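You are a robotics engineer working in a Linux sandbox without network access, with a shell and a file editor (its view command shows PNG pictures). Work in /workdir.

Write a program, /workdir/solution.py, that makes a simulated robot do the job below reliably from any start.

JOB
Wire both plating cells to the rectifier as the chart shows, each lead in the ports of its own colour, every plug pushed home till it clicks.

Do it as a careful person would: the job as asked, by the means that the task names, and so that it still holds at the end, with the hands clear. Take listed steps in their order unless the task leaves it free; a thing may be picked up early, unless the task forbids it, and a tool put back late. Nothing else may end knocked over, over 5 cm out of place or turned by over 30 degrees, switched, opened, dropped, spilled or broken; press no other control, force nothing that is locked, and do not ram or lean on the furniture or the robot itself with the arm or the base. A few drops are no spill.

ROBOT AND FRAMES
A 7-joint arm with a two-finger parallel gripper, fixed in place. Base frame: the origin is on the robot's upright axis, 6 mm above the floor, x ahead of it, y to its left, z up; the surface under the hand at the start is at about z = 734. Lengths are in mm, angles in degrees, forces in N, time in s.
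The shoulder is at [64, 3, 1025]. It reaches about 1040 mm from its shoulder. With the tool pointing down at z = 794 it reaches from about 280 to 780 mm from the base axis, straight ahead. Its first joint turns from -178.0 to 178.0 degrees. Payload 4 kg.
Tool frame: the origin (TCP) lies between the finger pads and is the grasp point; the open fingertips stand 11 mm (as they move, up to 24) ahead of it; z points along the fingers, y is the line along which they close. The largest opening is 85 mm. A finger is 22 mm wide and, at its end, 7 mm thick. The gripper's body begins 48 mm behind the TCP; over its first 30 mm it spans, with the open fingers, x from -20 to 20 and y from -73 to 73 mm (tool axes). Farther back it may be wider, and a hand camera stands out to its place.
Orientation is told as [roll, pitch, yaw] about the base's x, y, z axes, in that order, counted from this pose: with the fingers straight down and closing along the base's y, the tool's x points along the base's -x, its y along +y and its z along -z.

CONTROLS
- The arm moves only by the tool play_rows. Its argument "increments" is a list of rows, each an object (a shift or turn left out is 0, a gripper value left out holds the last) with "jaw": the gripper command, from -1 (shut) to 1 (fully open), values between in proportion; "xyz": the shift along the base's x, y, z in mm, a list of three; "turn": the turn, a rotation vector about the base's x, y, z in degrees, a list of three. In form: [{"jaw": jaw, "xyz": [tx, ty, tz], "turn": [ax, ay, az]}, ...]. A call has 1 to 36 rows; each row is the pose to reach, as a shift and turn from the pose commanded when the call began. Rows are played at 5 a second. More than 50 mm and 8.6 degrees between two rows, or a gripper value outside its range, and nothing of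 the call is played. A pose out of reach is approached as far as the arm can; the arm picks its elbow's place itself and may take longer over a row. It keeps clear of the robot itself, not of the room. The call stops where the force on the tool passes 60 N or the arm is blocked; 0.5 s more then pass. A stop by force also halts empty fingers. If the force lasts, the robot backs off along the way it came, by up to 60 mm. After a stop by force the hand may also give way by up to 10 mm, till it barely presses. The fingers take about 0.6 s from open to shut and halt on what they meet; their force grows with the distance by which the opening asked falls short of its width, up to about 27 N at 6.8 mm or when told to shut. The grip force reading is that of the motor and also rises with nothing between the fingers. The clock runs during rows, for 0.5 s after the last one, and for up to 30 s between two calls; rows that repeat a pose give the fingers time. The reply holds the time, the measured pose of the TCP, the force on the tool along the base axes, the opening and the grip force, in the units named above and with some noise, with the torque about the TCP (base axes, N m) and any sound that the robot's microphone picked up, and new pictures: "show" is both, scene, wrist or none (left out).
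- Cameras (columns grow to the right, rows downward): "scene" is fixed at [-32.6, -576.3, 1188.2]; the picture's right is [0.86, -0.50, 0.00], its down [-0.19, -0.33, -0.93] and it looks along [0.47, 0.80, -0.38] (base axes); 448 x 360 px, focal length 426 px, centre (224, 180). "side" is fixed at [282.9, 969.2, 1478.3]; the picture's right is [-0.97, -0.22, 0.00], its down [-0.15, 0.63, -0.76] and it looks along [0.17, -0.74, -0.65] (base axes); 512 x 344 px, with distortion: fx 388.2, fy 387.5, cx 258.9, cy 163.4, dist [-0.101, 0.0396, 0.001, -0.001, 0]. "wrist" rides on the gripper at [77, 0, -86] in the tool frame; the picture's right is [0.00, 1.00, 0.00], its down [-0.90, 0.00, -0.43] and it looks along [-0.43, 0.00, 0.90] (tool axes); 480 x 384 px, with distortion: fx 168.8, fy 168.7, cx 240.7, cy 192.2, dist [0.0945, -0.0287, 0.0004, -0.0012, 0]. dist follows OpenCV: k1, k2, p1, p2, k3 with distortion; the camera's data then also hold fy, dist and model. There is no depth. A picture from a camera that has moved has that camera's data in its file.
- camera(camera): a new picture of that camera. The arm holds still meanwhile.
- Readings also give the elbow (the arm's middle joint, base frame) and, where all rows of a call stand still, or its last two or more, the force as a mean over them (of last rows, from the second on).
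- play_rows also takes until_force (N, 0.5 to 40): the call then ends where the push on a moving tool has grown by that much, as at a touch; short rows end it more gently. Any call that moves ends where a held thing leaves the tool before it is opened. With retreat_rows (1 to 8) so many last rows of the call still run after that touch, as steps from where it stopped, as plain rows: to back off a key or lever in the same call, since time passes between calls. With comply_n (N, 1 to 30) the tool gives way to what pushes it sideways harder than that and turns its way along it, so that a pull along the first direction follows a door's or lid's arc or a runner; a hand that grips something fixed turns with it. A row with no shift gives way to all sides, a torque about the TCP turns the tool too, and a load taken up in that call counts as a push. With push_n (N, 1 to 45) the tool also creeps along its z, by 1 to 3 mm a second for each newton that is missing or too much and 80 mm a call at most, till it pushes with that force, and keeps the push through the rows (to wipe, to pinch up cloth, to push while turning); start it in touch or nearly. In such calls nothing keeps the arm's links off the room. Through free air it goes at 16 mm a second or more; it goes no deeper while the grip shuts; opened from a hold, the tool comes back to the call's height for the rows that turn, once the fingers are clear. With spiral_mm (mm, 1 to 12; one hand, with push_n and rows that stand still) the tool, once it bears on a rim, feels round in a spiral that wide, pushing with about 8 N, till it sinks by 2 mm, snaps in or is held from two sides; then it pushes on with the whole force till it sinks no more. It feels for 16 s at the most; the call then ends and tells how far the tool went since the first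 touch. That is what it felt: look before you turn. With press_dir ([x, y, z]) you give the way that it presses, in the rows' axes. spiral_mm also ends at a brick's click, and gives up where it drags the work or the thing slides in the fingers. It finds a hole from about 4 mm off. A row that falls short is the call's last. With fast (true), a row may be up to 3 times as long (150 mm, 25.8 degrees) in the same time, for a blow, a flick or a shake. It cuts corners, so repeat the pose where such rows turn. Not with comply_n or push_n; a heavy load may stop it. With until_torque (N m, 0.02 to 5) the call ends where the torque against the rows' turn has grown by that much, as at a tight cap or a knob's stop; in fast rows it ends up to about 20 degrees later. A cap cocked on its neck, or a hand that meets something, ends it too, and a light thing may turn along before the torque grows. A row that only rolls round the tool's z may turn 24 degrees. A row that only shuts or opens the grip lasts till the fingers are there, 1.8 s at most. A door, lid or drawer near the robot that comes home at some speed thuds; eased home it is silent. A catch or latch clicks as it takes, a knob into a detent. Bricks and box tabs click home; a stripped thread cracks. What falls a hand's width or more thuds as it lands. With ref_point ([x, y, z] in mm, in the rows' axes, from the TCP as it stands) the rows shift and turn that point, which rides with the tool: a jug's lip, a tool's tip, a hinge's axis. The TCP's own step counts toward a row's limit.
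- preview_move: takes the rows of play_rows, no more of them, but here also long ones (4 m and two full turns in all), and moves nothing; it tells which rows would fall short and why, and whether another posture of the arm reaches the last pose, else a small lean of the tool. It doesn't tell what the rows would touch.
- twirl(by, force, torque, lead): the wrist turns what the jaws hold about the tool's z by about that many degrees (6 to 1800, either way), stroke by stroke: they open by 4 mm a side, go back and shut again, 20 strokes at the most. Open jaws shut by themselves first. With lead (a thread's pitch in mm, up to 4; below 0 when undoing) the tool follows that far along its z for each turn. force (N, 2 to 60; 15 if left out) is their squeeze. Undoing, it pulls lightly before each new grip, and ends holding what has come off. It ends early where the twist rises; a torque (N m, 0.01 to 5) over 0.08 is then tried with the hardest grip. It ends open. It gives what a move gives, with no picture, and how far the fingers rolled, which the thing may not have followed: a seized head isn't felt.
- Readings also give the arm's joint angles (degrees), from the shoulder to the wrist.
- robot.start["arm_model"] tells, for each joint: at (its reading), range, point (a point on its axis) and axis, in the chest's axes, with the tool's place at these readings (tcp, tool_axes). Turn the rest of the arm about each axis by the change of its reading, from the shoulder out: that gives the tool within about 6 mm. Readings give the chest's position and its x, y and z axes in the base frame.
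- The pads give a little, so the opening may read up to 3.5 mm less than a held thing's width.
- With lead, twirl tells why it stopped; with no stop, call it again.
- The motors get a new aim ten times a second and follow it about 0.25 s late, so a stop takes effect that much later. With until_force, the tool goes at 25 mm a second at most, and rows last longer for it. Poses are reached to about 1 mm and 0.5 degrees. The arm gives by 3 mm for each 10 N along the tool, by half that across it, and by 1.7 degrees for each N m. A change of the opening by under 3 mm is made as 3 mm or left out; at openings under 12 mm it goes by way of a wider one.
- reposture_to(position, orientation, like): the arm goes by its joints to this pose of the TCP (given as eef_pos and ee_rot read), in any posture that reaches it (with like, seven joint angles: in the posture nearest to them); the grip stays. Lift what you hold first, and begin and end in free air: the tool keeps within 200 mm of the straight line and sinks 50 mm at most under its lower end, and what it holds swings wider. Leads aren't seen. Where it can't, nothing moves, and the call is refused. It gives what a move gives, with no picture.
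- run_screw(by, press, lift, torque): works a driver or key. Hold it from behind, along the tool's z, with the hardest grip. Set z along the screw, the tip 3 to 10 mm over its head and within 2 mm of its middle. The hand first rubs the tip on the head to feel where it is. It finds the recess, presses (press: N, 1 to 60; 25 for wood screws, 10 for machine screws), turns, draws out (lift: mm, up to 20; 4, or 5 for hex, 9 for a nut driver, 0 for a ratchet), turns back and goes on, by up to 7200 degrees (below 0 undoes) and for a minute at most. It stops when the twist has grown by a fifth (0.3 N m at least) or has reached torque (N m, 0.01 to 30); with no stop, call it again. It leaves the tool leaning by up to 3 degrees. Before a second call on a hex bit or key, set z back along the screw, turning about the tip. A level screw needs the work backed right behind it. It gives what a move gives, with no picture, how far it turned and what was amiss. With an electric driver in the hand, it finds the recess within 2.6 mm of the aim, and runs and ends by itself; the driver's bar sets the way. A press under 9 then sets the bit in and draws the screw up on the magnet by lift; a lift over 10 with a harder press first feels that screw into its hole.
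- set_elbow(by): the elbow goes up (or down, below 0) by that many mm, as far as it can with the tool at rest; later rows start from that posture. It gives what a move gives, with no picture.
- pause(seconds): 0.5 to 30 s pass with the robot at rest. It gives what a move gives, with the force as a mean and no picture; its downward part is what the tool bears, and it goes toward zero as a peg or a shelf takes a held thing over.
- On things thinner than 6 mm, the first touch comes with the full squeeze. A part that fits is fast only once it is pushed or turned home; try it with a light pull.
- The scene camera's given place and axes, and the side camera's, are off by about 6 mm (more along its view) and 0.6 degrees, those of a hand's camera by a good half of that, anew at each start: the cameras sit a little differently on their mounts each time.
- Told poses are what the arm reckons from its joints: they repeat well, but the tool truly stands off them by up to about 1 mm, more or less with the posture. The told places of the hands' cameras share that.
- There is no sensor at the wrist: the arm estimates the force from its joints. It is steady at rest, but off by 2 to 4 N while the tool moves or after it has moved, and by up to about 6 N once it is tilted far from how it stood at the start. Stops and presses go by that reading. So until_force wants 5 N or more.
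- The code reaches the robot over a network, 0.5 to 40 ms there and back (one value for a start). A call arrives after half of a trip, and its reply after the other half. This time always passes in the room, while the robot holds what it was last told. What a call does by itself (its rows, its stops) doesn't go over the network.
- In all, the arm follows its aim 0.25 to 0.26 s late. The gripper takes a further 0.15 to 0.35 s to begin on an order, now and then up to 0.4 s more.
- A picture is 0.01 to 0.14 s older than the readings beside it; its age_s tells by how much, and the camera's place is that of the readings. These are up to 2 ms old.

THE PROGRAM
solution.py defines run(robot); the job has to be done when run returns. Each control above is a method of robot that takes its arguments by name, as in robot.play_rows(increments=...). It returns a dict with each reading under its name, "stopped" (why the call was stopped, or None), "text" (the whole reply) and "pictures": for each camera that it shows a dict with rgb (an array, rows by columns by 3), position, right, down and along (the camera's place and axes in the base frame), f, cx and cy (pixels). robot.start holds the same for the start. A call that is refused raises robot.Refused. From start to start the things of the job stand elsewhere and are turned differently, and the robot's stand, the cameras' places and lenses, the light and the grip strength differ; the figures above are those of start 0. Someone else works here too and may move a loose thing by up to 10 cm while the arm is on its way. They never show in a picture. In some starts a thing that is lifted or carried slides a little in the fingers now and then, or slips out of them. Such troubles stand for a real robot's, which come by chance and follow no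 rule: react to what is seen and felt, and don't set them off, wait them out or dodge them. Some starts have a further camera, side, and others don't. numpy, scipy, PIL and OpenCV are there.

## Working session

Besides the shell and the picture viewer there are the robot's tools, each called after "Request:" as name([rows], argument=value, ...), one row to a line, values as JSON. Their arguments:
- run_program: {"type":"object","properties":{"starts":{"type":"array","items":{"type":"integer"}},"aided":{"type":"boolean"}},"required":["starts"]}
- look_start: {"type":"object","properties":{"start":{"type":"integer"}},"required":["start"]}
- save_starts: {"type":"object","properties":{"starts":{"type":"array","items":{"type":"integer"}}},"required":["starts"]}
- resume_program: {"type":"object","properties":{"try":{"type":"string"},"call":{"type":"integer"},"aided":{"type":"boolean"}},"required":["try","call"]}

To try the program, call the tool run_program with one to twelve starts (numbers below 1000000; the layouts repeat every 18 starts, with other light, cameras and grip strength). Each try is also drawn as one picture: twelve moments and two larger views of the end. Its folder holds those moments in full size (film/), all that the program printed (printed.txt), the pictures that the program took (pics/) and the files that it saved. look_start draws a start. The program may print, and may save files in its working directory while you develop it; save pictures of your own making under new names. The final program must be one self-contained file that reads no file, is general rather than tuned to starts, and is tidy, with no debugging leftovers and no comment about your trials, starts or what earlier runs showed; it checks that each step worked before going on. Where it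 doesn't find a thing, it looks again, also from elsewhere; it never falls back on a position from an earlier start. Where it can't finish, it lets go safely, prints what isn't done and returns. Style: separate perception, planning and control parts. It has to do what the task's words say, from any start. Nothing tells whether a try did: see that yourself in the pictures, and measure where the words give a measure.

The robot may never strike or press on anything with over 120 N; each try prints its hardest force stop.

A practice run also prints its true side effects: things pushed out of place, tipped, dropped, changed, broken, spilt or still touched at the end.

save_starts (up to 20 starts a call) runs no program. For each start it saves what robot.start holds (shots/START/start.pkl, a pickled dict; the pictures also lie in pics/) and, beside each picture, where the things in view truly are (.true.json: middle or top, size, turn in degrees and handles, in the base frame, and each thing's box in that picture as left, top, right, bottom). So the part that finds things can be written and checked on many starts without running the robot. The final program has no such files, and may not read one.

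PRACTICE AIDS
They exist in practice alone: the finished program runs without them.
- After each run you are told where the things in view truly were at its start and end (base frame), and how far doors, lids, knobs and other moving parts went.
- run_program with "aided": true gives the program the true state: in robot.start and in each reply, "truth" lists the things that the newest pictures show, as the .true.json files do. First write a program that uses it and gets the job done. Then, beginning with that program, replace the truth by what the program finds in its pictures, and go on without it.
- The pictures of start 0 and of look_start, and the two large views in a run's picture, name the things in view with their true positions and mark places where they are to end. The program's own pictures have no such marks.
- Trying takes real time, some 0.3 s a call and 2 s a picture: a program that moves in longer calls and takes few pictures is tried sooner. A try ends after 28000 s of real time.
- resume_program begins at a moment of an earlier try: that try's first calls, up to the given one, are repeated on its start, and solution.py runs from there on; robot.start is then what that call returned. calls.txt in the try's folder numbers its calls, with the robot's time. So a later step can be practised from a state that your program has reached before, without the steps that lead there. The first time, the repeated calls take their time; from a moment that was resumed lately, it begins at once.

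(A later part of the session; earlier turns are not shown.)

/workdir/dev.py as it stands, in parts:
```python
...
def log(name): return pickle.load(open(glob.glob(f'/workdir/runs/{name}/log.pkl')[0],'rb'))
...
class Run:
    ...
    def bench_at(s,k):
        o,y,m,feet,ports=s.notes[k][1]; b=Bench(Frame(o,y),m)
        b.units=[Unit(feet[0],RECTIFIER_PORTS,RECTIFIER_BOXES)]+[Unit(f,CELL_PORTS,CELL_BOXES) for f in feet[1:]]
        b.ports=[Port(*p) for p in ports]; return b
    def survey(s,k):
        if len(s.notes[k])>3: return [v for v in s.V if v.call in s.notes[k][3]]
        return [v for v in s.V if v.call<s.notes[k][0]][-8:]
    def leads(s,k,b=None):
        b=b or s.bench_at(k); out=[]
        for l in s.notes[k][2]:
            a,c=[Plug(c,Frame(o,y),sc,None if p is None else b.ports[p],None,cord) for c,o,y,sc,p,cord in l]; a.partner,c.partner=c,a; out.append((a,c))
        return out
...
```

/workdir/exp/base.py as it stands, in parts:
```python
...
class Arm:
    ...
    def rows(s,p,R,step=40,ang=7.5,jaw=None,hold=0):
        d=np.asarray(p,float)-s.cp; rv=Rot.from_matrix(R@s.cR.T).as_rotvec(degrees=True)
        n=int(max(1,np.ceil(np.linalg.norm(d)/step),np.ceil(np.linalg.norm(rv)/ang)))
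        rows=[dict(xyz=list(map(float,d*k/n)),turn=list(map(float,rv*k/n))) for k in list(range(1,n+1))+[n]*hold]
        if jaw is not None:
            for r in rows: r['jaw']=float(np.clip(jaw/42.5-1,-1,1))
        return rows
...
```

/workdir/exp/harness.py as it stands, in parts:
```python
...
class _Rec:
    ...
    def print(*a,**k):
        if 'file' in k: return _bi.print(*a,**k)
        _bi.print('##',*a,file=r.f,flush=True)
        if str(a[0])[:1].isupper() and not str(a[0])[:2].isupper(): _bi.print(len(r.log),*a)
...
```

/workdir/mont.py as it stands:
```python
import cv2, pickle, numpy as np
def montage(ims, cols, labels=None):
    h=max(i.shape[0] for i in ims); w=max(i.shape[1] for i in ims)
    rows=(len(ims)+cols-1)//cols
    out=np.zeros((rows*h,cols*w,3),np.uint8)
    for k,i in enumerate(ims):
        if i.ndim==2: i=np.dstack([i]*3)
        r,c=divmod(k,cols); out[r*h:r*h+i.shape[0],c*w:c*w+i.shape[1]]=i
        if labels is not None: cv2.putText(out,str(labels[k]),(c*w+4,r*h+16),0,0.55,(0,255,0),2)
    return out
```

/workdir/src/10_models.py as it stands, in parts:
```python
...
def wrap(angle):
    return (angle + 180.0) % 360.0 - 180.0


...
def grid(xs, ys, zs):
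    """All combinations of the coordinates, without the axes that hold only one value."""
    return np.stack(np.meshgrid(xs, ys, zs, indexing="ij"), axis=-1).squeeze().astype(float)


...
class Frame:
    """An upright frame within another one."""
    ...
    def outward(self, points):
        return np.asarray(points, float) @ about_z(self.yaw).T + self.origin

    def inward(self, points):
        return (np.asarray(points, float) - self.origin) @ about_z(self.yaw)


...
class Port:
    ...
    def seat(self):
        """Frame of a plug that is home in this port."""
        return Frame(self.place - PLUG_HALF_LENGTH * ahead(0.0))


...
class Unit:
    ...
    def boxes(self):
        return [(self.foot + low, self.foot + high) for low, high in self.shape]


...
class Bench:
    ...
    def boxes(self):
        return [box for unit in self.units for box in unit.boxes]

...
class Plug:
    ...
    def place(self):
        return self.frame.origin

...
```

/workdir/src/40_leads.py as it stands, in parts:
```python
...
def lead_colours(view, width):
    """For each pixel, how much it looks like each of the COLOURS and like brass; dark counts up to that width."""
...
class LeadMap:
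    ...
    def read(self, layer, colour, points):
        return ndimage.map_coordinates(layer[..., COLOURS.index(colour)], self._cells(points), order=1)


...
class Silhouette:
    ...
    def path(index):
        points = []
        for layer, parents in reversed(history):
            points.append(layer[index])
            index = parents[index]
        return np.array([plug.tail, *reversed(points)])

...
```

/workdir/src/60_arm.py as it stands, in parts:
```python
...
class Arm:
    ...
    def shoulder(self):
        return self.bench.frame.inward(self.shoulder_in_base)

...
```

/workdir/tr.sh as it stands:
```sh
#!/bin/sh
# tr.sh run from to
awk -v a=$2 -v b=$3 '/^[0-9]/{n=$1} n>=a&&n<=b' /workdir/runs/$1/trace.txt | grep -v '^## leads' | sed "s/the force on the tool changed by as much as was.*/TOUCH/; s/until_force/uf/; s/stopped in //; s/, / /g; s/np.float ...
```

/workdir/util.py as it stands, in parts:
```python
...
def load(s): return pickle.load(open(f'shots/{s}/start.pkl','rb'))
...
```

```bash
cd /workdir && ./tr.sh 008_start2 298 352 | grep -v camera | sed 's/q \[.*\]//; s/{.stops so.*//' | cut -c1-150; cat runs/009_start2/solution.py; cat runs/009_start2/calls.txt | tail -8
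```

```text
298 518.2  [437.0 341.8 764.0] [-0.2 0.2 154.6] F [3.1 1.3 1.1] w 23.5 0.0   
299 519.5  [437.6 341.7 830.7] [-0.2 0.3 154.6] F [1.9 -0.4 -2.6] w 23.5 0.0   
300 524.4  [375.5 297.4 942.8] [0.1 -0.2 4.3] F [2.4 -0.1 -1.1] w 23.5 0.1   
302 526.9  [394.1 48.4 942.8] [0.0 -0.1 4.5] F [1.9 -0.8 0.0] w 23.5 0.1   
304 528.6  [412.5 -206.6 942.3] [0.2 -0.1 4.4] F [2.2 -2.9 -0.3] w 23.5 0.0   
306 530.7  [571.6 -194.5 942.7] [0.0 -0.1 4.4] F [-0.1 0.2 -2.7] w 23.5 0.0   
308 532.4  [552.4 59.8 942.6] [-0.2 -0.1 4.3] F [1.3 -1.8 -1.2] w 23.5 0.1   
310 534.9  [534.8 309.7 943.7] [0.1 -0.1 4.3] F [0.6 -1.8 -1.2] w 23.5 0.1   
312 537.0  [474.0 560.6 926.3] [0.0 -12.1 4.3] F [3.4 -1.6 -1.2] w 23.5 0.1   
314 538.9  [357.7 551.1 942.8] [0.1 0.0 4.3] F [0.5 0.8 -1.5] w 23.5 0.1   
## STEP 10 Tug red [-186.  109.] -97 Pose(tcp=array([-177.6   96.7   24.6]) yaw=46.5 lean=0.0) Pose(tcp=array([-129.3   83.8   24.6]) yaw=46.5 lean=0.
316 551.8  [492.4 277.6 820.8] [-0.1 -0.1 50.7] F [3.8 -0.6 -0.3] w 15.7 0.1   
317 552.7  [492.2 277.9 782.0] [-0.1 -0.1 50.7] F [2.0 -0.9 0.1] w 15.7 0.1   
318 554.0 {'uf': 8.0} [493.3 278.8 780.9] [-0.1 -0.5 50.7] F [3.2 -0.9 1.8] w 15.7 0.2  row 4: TOUCH
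319 554.7  [490.0 276.9 781.0] [0.1 0.5 50.7] F [2.3 0.8 -1.5] w 15.7 0.1   
## Trying again: the fingers came down on something beside the cord.
320 556.4  [490.0 276.9 781.0] [0.1 0.5 50.7] F [2.3 0.9 -1.5] w 23.5 0.1   
321 557.5  [490.7 276.3 830.8] [0.1 0.4 50.6] F [0.9 -0.8 -2.1] w 23.5 0.1   
322 559.4  [373.4 296.1 942.7] [0.3 0.3 4.2] F [1.8 1.2 -1.8] w 23.5 0.1   
324 561.1  [392.1 46.6 942.8] [0.5 0.4 4.4] F [1.5 0.2 -1.6] w 23.5 0.0   
326 563.0  [410.3 -207.8 942.5] [0.3 0.4 4.4] F [0.2 -0.7 -0.7] w 23.5 0.1   
328 565.1  [569.5 -195.5 941.9] [0.2 0.4 4.4] F [-0.2 -0.9 0.2] w 23.5 0.0   
330 567.5  [551.7 57.9 942.0] [0.2 0.4 4.4] F [2.8 -0.9 -1.1] w 23.5 0.1   
332 569.3  [533.6 308.0 942.1] [-0.1 0.5 4.3] F [2.0 -0.5 -3.1] w 23.5 0.2   
334 571.8  [473.8 558.5 925.6] [0.2 -11.4 4.2] F [1.0 -0.4 -2.5] w 23.5 0.0   
336 573.6  [354.5 551.1 941.8] [0.2 0.6 4.2] F [0.8 -0.5 0.0] w 23.5 0.1   
## STEP 11 Tug red [-183.  108.] -104 Pose(tcp=array([-197.2  175.7   24.6]) yaw=11.8 lean=0.0) Pose(tcp=array([-272.2  305.6   24.6]) yaw=11.8 lean=0
338 586.6  [465.2 354.8 820.1] [0.3 0.4 16.2] F [1.5 -0.5 -1.0] w 15.7 0.0   
339 587.5  [465.6 354.1 781.5] [0.2 0.5 16.2] F [1.8 -2.0 0.2] w 15.7 0.0   
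340 589.2 {'uf': 8.0} [464.7 354.5 760.2] [0.3 0.4 16.3] F [1.1 -1.4 0.1] w 15.7 0.1   
341 590.9  [464.7 354.4 760.3] [0.3 0.4 16.3] F [1.2 -1.4 0.2] w 2.8 34.2   
342 595.3 {'uf': 12.0} [433.8 409.8 773.6] [-0.4 -0.4 16.0] F [5.4 -1.4 0.4] w 2.8 33.8  row 20: TOUCH
## Trying again: the arm did not get through: row 20: TOUCH
343 596.6  [434.7 409.9 773.8] [0.3 -0.3 15.9] F [5.5 -1.8 0.8] w 24.9 0.0   
344 597.7  [437.2 409.5 829.3] [0.2 -0.6 15.7] F [8.2 -0.9 -3.8] w 24.4 0.2   
345 599.9  [453.8 378.9 873.2] [4.7 -7.5 7.6] F [10.6 4.3 -3.7] w 24.4 0.1  row 4: the force on the tool passed its limit at 84 N (the  
## Trying again: the arm did not get through: row 4: the force on the tool passed its limit at 84 N (the readings are from after the stop); the comman
346 601.2  [453.9 379.6 872.7] [0.0 -7.3 7.7] F [9.9 2.3 -6.7] w 24.1 0.1   
347 601.9  [453.9 379.6 872.7] [0.0 -7.3 7.7] F [9.9 2.2 -6.7] w 24.1 0.0   
348 603.9  [457.4 372.6 883.0] [4.4 -9.0 3.8] F [11.1 5.0 -11.8] w 24.9 0.0  row 3: the force on the tool passed its limit at 80 N (the  
## Trying again: the arm did not get through: row 3: the force on the tool passed its limit at 80 N (the readings are from after the stop); the comman
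349 605.1  [457.9 372.7 882.6] [0.4 -8.7 4.0] F [9.7 3.1 -8.9] w 24.4 0.0   
350 605.9  [457.9 372.6 882.6] [0.4 -8.7 4.0] F [9.8 3.0 -8.8] w 24.4 0.1   
351 607.8  [456.5 365.7 884.9] [3.3 -8.5 2.4] F [1.4 -2.9 -1.0] w 24.9 0.5  row 3: the force on the tool passed its limit at 83 N (the  
## Trying again: the arm did not get through: row 3: the force on the tool passed its limit at 83 N (the readings are from after the stop); the comman
352 609.1  [456.2 365.1 887.4] [0.1 -8.1 2.6] F [3.6 0.5 1.1] w 23.5 0.1   
def run(robot):
    for c in ('wrist','scene','side'):
        try: robot.camera(camera=c)
        except robot.Refused: pass
    r=robot.play_rows(increments=[{"jaw":0.2}]*4,show='wrist'); print(r['width'],r['contact_force'])
341 593.8 s play_rows
342 594.9 s play_rows
343 596.2 s play_rows
344 597.5 s play_rows
345 597.5 s camera
346 597.5 s camera
347 597.5 s camera
348 599.2 s play_rows
```

```bash
cd /workdir && ls shots runs | tr '\n' ' '; ls shots/0 shots/0/pics; python - <<'E'
import json
t=json.load(open('/workdir/shots/0/pics/000_side.true.json'))
for x in (t if isinstance(t,list) else t['things'])[:14]: print(str(x)[:200])
E
```

```text
runs: 002_start0 003_start0 004_start0 005_start0 006_start0 007_start1 007_start10 007_start11 007_start13 007_start16 007_start2 007_start3 007_start4 007_start5 007_start6 007_start8 007_start9 008_start0 008_start1 008_start12 008_start14 008_start15 008_start2 008_start3 008_start7 009_start2  shots: 0 1 10 11 12 13 14 15 16 17 2 3 4 5 6 7 8 9 shots/0:
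pics
start.pkl

shots/0/pics:
000_scene.json
000_scene.png
000_scene.true.json
000_side.json
000_side.png
000_side.true.json
000_wrist.json
000_wrist.png
000_wrist.true.json
{'name': 'black lead', 'centre': [263.0, 468.0, 736.0], 'corners': [[344.0, 522.0, 741.0], [198.0, 480.0, 732.0], [203.0, 431.0, 733.0], [358.0, 443.0, 741.0]], 'top_z': 741.0, 'box': [283, 256, 357, 
{'name': 'black plug', 'centre': [370.0, 526.0, 741.0], 'size': [14.0, 14.0, 56.0], 'yaw': -80.0, 'tilt': 90, 'foot_top_z': [734.0, 748.0], 'box': [256, 284, 283, 292]}
{'name': 'black plug', 'centre': [383.0, 448.0, 741.0], 'size': [14.0, 14.0, 56.0], 'yaw': -80.0, 'tilt': 90, 'foot_top_z': [734.0, 749.0], 'box': [258, 253, 283, 261]}
{'name': 'yellow lead', 'centre': [379.0, 481.0, 744.0], 'corners': [[466.0, 520.0, 741.0], [326.0, 518.0, 748.0], [326.0, 443.0, 744.0], [466.0, 440.0, 741.0]], 'top_z': 751.0, 'box': [227, 247, 302,
{'name': 'yellow plug', 'centre': [492.0, 520.0, 741.0], 'size': [14.0, 14.0, 56.0], 'yaw': -90.0, 'tilt': 90, 'foot_top_z': [734.0, 748.0], 'box': [202, 270, 227, 280]}
{'name': 'yellow plug', 'centre': [492.0, 440.0, 741.0], 'size': [14.0, 14.0, 56.0], 'yaw': -90.0, 'tilt': 90, 'foot_top_z': [734.0, 748.0], 'box': [214, 242, 238, 250]}
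{'name': 'red lead', 'centre': [449.0, 294.0, 738.0], 'corners': [[515.0, 366.0, 741.0], [380.0, 292.0, 737.0], [399.0, 245.0, 736.0], [547.0, 293.0, 741.0]], 'top_z': 741.0, 'box': [222, 193, 287, 22
{'name': 'red plug', 'centre': [539.0, 377.0, 741.0], 'size': [14.0, 14.0, 56.0], 'yaw': -67.0, 'tilt': 90, 'foot_top_z': [734.0, 748.0], 'box': [204, 218, 226, 226]}
{'name': 'red plug', 'centre': [570.0, 303.0, 741.0], 'size': [14.0, 14.0, 56.0], 'yaw': -67.0, 'tilt': 90, 'foot_top_z': [734.0, 748.0], 'box': [201, 195, 223, 203]}
{'name': 'yellow lead', 'centre': [352.0, 288.0, 738.0], 'corners': [[305.0, 336.0, 737.0], [284.0, 277.0, 736.0], [426.0, 224.0, 741.0], [449.0, 301.0, 742.0]], 'top_z': 742.0, 'box': [258, 187, 324,
{'name': 'yellow plug', 'centre': [474.0, 294.0, 742.0], 'size': [14.0, 14.0, 56.0], 'yaw': -106.0, 'tilt': 89, 'foot_top_z': [734.0, 749.0], 'box': [239, 198, 258, 208]}
{'name': 'yellow plug', 'centre': [451.0, 217.0, 741.0], 'size': [14.0, 14.0, 56.0], 'yaw': -106.0, 'tilt': 90, 'foot_top_z': [734.0, 748.0], 'box': [254, 179, 273, 188]}
{'name': 'black lead', 'centre': [442.0, 99.0, 738.0], 'corners': [[504.0, 175.0, 741.0], [376.0, 92.0, 736.0], [395.0, 46.0, 736.0], [540.0, 104.0, 741.0]], 'top_z': 741.0, 'box': [244, 148, 300, 171
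{'name': 'black plug', 'centre': [527.0, 187.0, 741.0], 'size': [14.0, 14.0, 56.0], 'yaw': -63.0, 'tilt': 90, 'foot_top_z': [734.0, 748.0], 'box': [230, 169, 250, 176]}
```

```bash
cd /workdir && cat > layouts.py <<'E'
from dev import *
def layout(n):
    T={}
    for f in glob.glob(f'/workdir/shots/{n}/pics/*.true.json'):
        t=json.load(open(f))
        for x in (t if isinstance(t,list) else t['things']): T[(x['name'],tuple(x.get('centre',x.get('top',[0]))))]=x
    return list(T.values())
if __name__=='__main__':
    for x in layout(0):
        if 'lead' not in x['name'] and 'plug' not in x['name']: print(str(x)[:170])
    for n in range(18): L=layout(n); print(n,sum('plug' in x['name'] for x in L),sum('lead' in x['name'] for x in L),end=' | ')
E
python layouts.py
```

```text
0 10 6 | 1 10 6 | 2 10 6 | 3 10 6 | 4 10 6 | 5 10 6 | 6 10 6 | 7 10 6 | 8 10 6 | 9 10 6 | 10 10 6 | 11 10 6 | 12 10 6 | 13 10 6 | 14 10 6 | 15 10 6 | 16 10 6 | 17 10 6 | 
```

```bash
cd /workdir && cat > layouts.py <<'E'
from dev import *
import os
def first_leads():
    if os.path.exists('first.pkl'): return pickle.load(open('first.pkl','rb'))
    out={}
    for d in sorted(glob.glob('runs/00[78]_*')):
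        n=int(d.split('start')[1]); name=d[5:]
        if os.path.exists(d+'/notes.pkl'):
            r=Run(name)
            if r.notes: out[n]=(r.notes[0],r.shoulder)
    pickle.dump(out,open('first.pkl','wb')); return out
class First(Run):
    def __init__(s,n): note,s.shoulder=first_leads()[n]; s.notes=[note]; s.bench=s.bench_at(0)
COL={'red':(40,40,220),'black':(0,0,0),'yellow':(0,190,230)}
def draw(bench,leads,k=2.2,shoulder=None):
    im=np.full((int(560/k),int(1200/k),3),235,np.uint8)
    px=lambda p:np.round(np.stack([(600-np.asarray(p)[...,1])/k,(40-np.asarray(p)[...,0])/k],-1)).astype(np.int32)
    for lo,hi in bench.boxes[:2]+bench.boxes[5:6]: cv2.rectangle(im,px(lo),px(hi),(170,170,170),-1)
    cv2.line(im,px([-400,600]),px([-400,-600]),(150,150,150))
    for p in bench.ports: cv2.circle(im,px(p.place),4,COL[p.colour],-1)
    for a,b in leads:
        cv2.polylines(im,[px(a.cord)],False,COL[a.colour],2,cv2.LINE_AA)
        for p in (a,b):
            cv2.fillConvexPoly(im,px(p.frame.outward([[-15,-7,0],[15,-7,0],[15,7,0],[-15,7,0]])),COL[a.colour]); cv2.line(im,px(p.tail),px(p.frame.outward([31,0,0])),COL[a.colour],2)
    if shoulder is not None: cv2.circle(im,px(shoulder),6,(255,0,0),-1)
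    draw.px=px
    return im
if __name__=='__main__':
    ims=[];ns=sorted(first_leads())
    for n in ns: r=First(n); ims.append(draw(r.bench,r.leads(0),shoulder=r.shoulder)); print(n,r.shoulder.round(),end='')
    cv2.imwrite('v/a.png',montage(ims,3,ns))
E
python layouts.py; ls runs/007_start4
```

```text
0 [-579. -235.  290.]1 [-675. -109.  282.]2 [-630. -154.  289.]3 [-579. -125.  282.]7 [-611.  -57.  280.]12 [-571.  -88.  291.]14 [-575. -108.  292.]15 [-580.  -97.  278.]calls.txt
film
film.png
log.pkl
pics
printed.txt
solution.py
trace.txt
```

View /workdir/v/a.png

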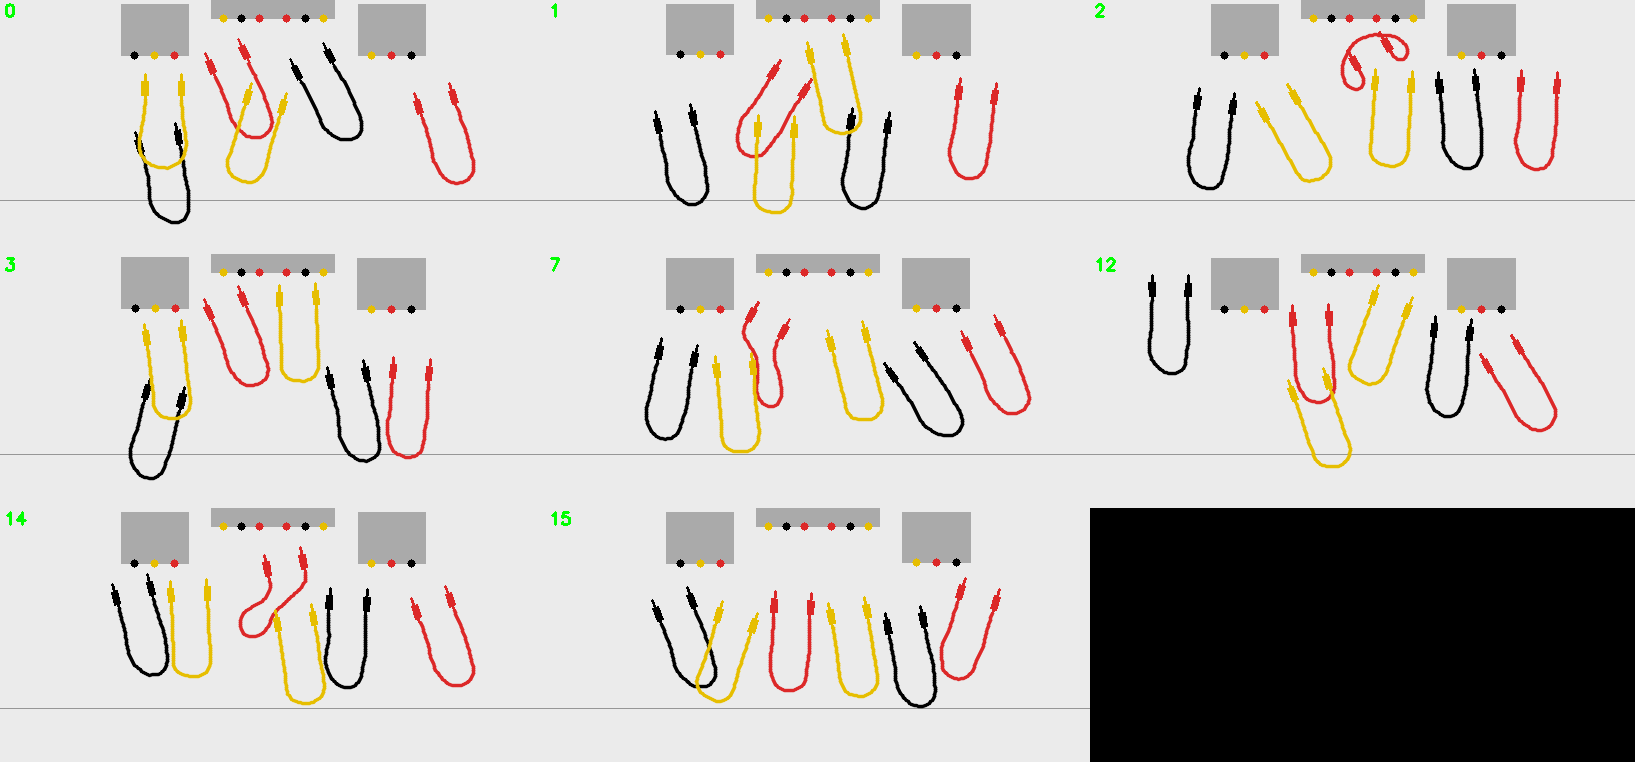

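```bash
cd /workdir && cat > trans.py <<'E'
from dev import *
import re
def transitions(name):
    r=Run(name); out=[]
    for l in open(r.dir+'/trace.txt'):
        m=re.match(r'## STEP (\d+) (\w+) (\w+) \[\s*(\S+)\s+(\S+?)\s*\]',l)
        if not m: continue
        k=int(m[1])
        if k+1>=len(r.notes) or m[2]!='PlugIn': continue
        b0,b1=r.bench_at(k),r.bench_at(k+1)
        new=[q for p,q in zip(b0.ports,b1.ports) if q.wired and not p.wired]
        if not new: continue
        plug=min((p for ld in r.leads(k,b0) for p in ld),key=lambda p:np.linalg.norm(p.place[:2]-[float(m[4]),float(m[5])]))
        after=[p for ld in r.leads(k+1,b1) for p in ld if p.port is new[0]]
        if not after: continue
        calls=r.L[r.notes[k][0]:r.notes[k+1][0]]
        i=next(i for i,c in enumerate(calls) if c[0]=='play_rows' and c[1]['increments'][0].get('jaw')==-1)
        path=[]
        while calls[i+1][0]=='play_rows' and 'until_force' not in calls[i+1][1] or not path:
            p0=np.array(calls[i][2]['eef_pos']); R0=Rotation.from_euler('xyz',calls[i][2]['ee_rot'],degrees=True)
            if not path: h0=Frame(b0.frame.inward(p0),R0.as_euler('xyz',degrees=True)[2]-b0.frame.yaw); off=h0.inward(plug.place)
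            for row in calls[i+1][1]['increments']:
                h=Frame(b0.frame.inward(p0+row['xyz']),(Rotation.from_rotvec(row['turn'],degrees=True)*R0).as_euler('xyz',degrees=True)[2]-b0.frame.yaw)
                path.append((h.outward(off),h.yaw))
            i+=1
        path.append((new[0].seat.origin,0.))
        pl=lambda p:(p.place,p.frame.yaw,p.port is not None,p.cord,p.score)
        out.append((name,k,plug.colour,pl(plug),pl(plug.partner),path,pl(after[0]),pl(after[0].partner)))
    return out
if __name__=='__main__':
    T=[t for g in sys.argv[1:] for d in sorted(glob.glob('runs/'+g)) for t in transitions(d[5:])]
    pickle.dump(T,open('trans.pkl','wb')); print(len(T))
E
python trans.py '008_*'
cat > t5.py <<'E'
from dev import *
T=[t for t in pickle.load(open('trans.pkl','rb')) if t[4][4]>.4 and t[7][4]>.4]
N=18
def spine(a,b):
    fa,fb=Frame(a[0],a[1]),Frame(b[0],b[1]); c=a[3]
    c=c+np.linspace(0,1,len(c))[:,None]*(fb.outward([PLUG_TAIL,0,0])-c[-1])+np.linspace(1,0,len(c))[:,None]*(fa.outward([PLUG_TAIL,0,0])-c[0])
    s=np.linspace(0,len(c)-1,N+1); c=np.column_stack([np.interp(s,np.arange(len(c)),c[:,i]) for i in range(2)])
    return np.vstack([fa.outward([15,0,0])[:2],c,fb.outward([15,0,0])[:2]])@[1,1j]
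def sim(z,path,wired,P,iters=6):
    k,alpha,mup,lift,shrink,jf=P
    l=np.abs(np.diff(z)); th=np.unwrap(np.angle(np.diff(z))); n=len(l)
    s=np.r_[0,np.cumsum(l)]-l[0]
    mu=np.clip((s-lift)/40+.5,0.01,1)
    if wired: mu*=mu[::-1]; mu[-2:]=300
    else: mu[-2:]=mup*np.array([.7,1.3])
    l[1:7]-=shrink/6
    D=np.diff(np.eye(n),axis=0); rest=alpha*D@th; idx=np.maximum.outer(np.arange(n),np.arange(n))
    for o,yaw in path:
        prev=z; bend0=D@th
        th[0]+=np.radians(wrap(yaw+180-np.degrees(th[0]))); z0=o[0]+1j*o[1]-15*np.exp(1j*th[0])
        for it in range(iters):
            seg=l*np.exp(1j*th); d=z0+np.cumsum(seg)-prev[1:]
            w=mu[1:]/(np.abs(d)+.3); nn=1j*seg
            wj=k*jf/(np.abs(D@th-bend0)+.005)*(it>0)
            H=(nn[:,None]*nn.conj()).real*np.cumsum(w[::-1])[::-1][idx]+D.T@((k+wj)[:,None]*D)
            g=(nn.conj()*np.cumsum((w*d)[::-1])[::-1]).real+D.T@(k*(D@th-rest)+wj*(D@th-bend0))
            th[1:]-=np.clip(np.linalg.solve(H[1:,1:],g[1:]),-.3,.3)
        z=z0+np.r_[0,np.cumsum(l*np.exp(1j*th))]
    return z
data=[(spine(t[3],t[4]),t[5],t[4][2],spine(t[6],t[7])) for t in T]
def errs(P):
    out=[]
    for z,path,w,z1 in data:
        p=sim(z,path,w,P); d=np.abs(p-z1)
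        out.append((w,np.sqrt((d**2).mean()),abs((p-z1)[-2:].mean()),abs(np.degrees(np.angle((p[-1]-p[-2])/(z1[-1]-z1[-2]))))))
    return np.array(out)
def un(x): return [np.exp(x[0]),x[1]/3,np.exp(x[2]),x[3]*100,x[4]*20,abs(x[5])/5]
def cost(x):
    e=errs(un(x)); return np.sqrt(e[:,1]).mean()+np.sqrt(e[:,2]).mean()*.7+np.sqrt(e[:,3]).mean()*.4
if __name__=='__main__':
    t=time.time(); x=np.array([np.log(1500),.3,np.log(8),1.,.5,.2]); print(cost(x),time.time()-t,len(data))
    f=minimize(cost,x,method='Nelder-Mead',options={'initial_simplex':x+.5*np.eye(7,6),'maxfev':260}); P=un(f.x); print(f.fun,np.array(P))
    e=errs(P)
    for w in (0,1): print(w,np.quantile(e[e[:,0]==w][:,1:],[.5,.8,.95],axis=0).T)
    pickle.dump(P,open('P.pkl','wb'))
E
OMP_NUM_THREADS=1 python t5.py
```

```text
77
6.996528959790927 0.23613500595092773 74
4.534619075909418 [5174.18    0.97   11.9    40.69    2.27    0.02]
0 [[ 8.63 15.36 44.74]
 [ 6.07 16.36 57.19]
 [ 5.51 18.05 29.17]]
1 [[4.14 6.56 9.03]
 [0.05 0.07 0.1 ]
 [0.34 0.88 1.52]]
```

```bash
cd /workdir && cat > t6.py <<'E'
from t5 import *
for P in ([5200,1,12,40,0,0],[5200,1,12,-40,0,0],[4000,1,12,60,0,0],[5200,.9,12,40,0,0],[6500,1,15,40,0,0]):
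    e=errs(P); print(P,np.quantile(e[e[:,0]==0][:,1:],[.5,.8,.95],axis=0).T.ravel(),np.quantile(e[e[:,0]==1][:,1],[.5,.95]))
P=[5200,1,12,40,0,0]; e=errs(P)
import layouts as Y
b=Y.First(0).bench; ims=[];lab=[]
for i in np.argsort(-e[:,1])[:9]:
    z,path,w,z1=data[i]; im=Y.draw(b,[]); px=lambda z:Y.draw.px(np.column_stack([z.real,z.imag]))
    for zz,c in ((z,(160,160,160)),(z1,(0,160,0)),(sim(z,path,w,P),(0,0,255))): cv2.polylines(im,[px(zz)],False,c,2,cv2.LINE_AA)
    ims.append(im); lab.append(str(T[i][:3]))
cv2.imwrite('v/a.png',montage(ims,3,lab))
E
OMP_NUM_THREADS=1 python t6.py
```

```text
[5200, 1, 12, 40, 0, 0] [ 8.15 15.7  44.49  6.55 16.24 57.45  6.85 18.03 29.62] [3.99 9.26]
[5200, 1, 12, -40, 0, 0] [ 8.16 16.26 44.5   6.56 16.35 57.45  6.88 18.04 29.58] [3.99 9.27]
[4000, 1, 12, 60, 0, 0] [ 8.66 18.48 53.86  5.94 19.21 68.66 10.09 19.69 29.55] [4.13 8.99]
[5200, 0.9, 12, 40, 0, 0] [ 8.37 18.12 48.59  6.58 16.96 63.03  8.84 18.52 25.89] [3.71 8.32]
[6500, 1, 15, 40, 0, 0] [ 6.88 16.5  43.45  6.71 14.8  55.95  5.08 16.75 28.58] [3.91 9.35]
```

View /workdir/v/a.png

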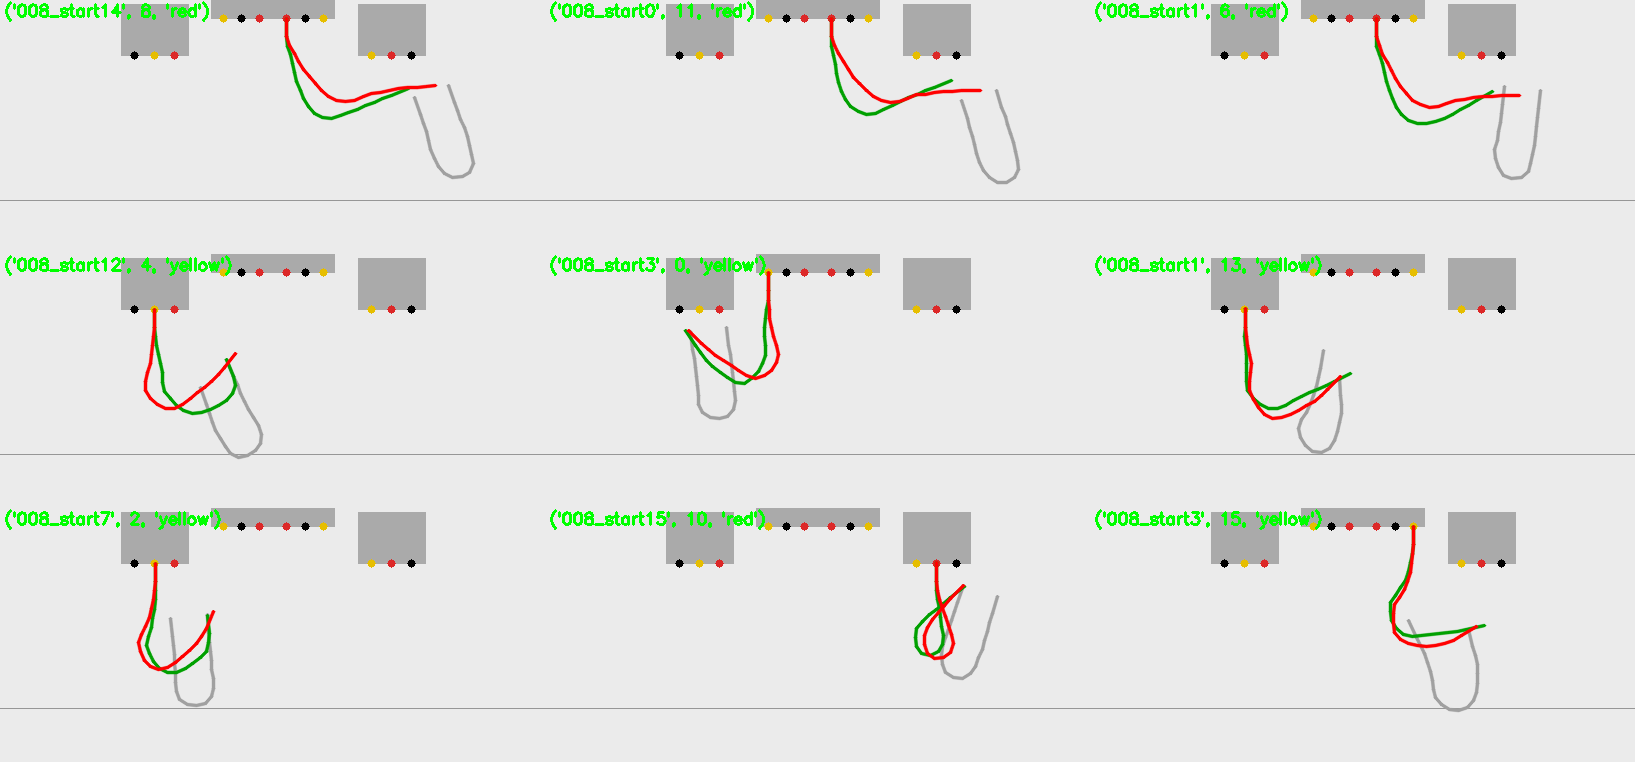

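```bash
cd /workdir && cat > t7.py <<'E'
from t5 import *
import t5
def sim(z,path,wired,P,iters=6):
    k,m1,m2,eps,alpha=P
    l=np.abs(np.diff(z)); th=np.unwrap(np.angle(np.diff(z))); n=len(l)
    mu=np.ones(n); mu[-2:]=500 if wired else (m1,m2)
    D=np.diff(np.eye(n),axis=0); K=k*D.T@D; th0=alpha*th; idx=np.maximum.outer(np.arange(n),np.arange(n))
    for o,yaw in path:
        prev=z
        th[0]+=np.radians(wrap(yaw+180-np.degrees(th[0]))); z0=o[0]+1j*o[1]-15*np.exp(1j*th[0])
        for it in range(iters):
            seg=l*np.exp(1j*th); d=z0+np.cumsum(seg)-prev[1:]
            w=mu/(np.abs(d)+eps); nn=1j*seg
            H=(nn[:,None]*nn.conj()).real*np.cumsum(w[::-1])[::-1][idx]+K
            g=(nn.conj()*np.cumsum((w*d)[::-1])[::-1]).real+K@(th-th0)
            th[1:]-=np.clip(np.linalg.solve(H[1:,1:],g[1:]),-.3,.3)
        z=z0+np.r_[0,np.cumsum(l*np.exp(1j*th))]
    return z
for iters in (3,6):
    t5.sim=lambda *a:sim(*a,iters=iters); t5.un=lambda x:[*np.exp(x[:4]),x[4]/4]
    x=np.r_[np.log([5200,8,14,2]),3.9]
    f=minimize(cost,x,method='Nelder-Mead',options={'initial_simplex':x+.6*np.eye(6,5),'maxfev':200}); P=t5.un(f.x); print(iters,f.fun,np.array(P))
    e=errs(P); print(np.quantile(e[e[:,0]==0][:,1:],[.5,.8,.95],axis=0).T.ravel(),np.quantile(e[e[:,0]==1][:,1],[.5,.95]))
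E
OMP_NUM_THREADS=1 python t7.py
```

```text
3 4.379515329657464 [7946.16   15.44   20.56    0.      0.95]
[ 7.02 17.67 37.47  6.89 17.77 49.29  4.31 16.55 30.67] [3.79 9.09]
6 4.235092129987034 [9684.36   13.04   17.81    0.      0.89]
[ 6.74 16.4  35.13  7.44 20.1  45.83  4.66 14.72 31.5 ] [3.62 8.75]
```

```bash
cd /workdir && cat > t8.py <<'E'
from dev import *
H=[];rows=[]
for n in (0,1,2,3,7,12,14,15):
    r=Run(f'008_start{n}')
    for k in range(0,len(r.notes),3):
        b=r.bench_at(k)
        for l in r.leads(k,b):
            for p in l:
                if p.port: H.append(p.cord[:40,2])
        ev=[(v,lead_colours(v,32.),v.free) for v in r.survey(k)]
        for p in b.ports:
            pts=p.seat.outward(grid(np.arange(-34.,-5.,2.),[-1.,1.],[0.]))
            vals=[]
            for v,c,f in ev:
                d=p.place-v.place
                col,seen=v.read(pts,c,f)
                if seen.min()>.99 and np.linalg.norm(d)<420: vals.append((np.linalg.norm(d),col[...,COLOURS.index(p.colour)].mean()))
            vals=[x[1] for x in sorted(vals)][:3]
            rows.append((COLOURS.index(p.colour),p.unit=='cell',p.wired,len(vals),np.mean(vals),min(vals),max(vals),n,k,p.place[1]))
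print(np.median(H,axis=0)[::2])
R=np.array(rows)
for c in range(3):
    for u in (0,1):
        for w in (0,1):
            s=R[(R[:,0]==c)&(R[:,1]==u)&(R[:,2]==w)]; print(COLOURS[c],u,w,len(s),s[:,3].min(),'mean',np.quantile(s[:,4],[0,.05,.5,.95,1]))
E
python t8.py
```

```text
[38.79 37.   37.   37.   32.   31.48 27.   25.08 22.   21.12 17.   14.82 12.   10.34  7.    3.1   2.    2.    2.    2.  ]
red 0 0 54 1.0 mean [0. 0. 0. 0. 0.]
red 0 1 36 1.0 mean [0.9  0.97 0.99 1.   1.  ]
red 1 0 57 2.0 mean [0. 0. 0. 0. 0.]
red 1 1 33 2.0 mean [0.7  0.71 0.98 0.99 1.  ]
black 0 0 56 1.0 mean [0.08 0.1  0.23 0.8  0.91]
black 0 1 34 1.0 mean [0.79 0.8  0.94 0.99 1.  ]
black 1 0 51 2.0 mean [0.01 0.03 0.09 0.27 0.35]
black 1 1 39 2.0 mean [0.85 0.85 0.95 0.98 0.98]
yellow 0 0 48 1.0 mean [0. 0. 0. 0. 1.]
yellow 0 1 42 1.0 mean [0.8  0.95 0.98 1.   1.  ]
yellow 1 0 44 2.0 mean [0.   0.   0.   0.   0.01]
yellow 1 1 46 2.0 mean [0.83 0.88 0.98 0.99 0.99]
```

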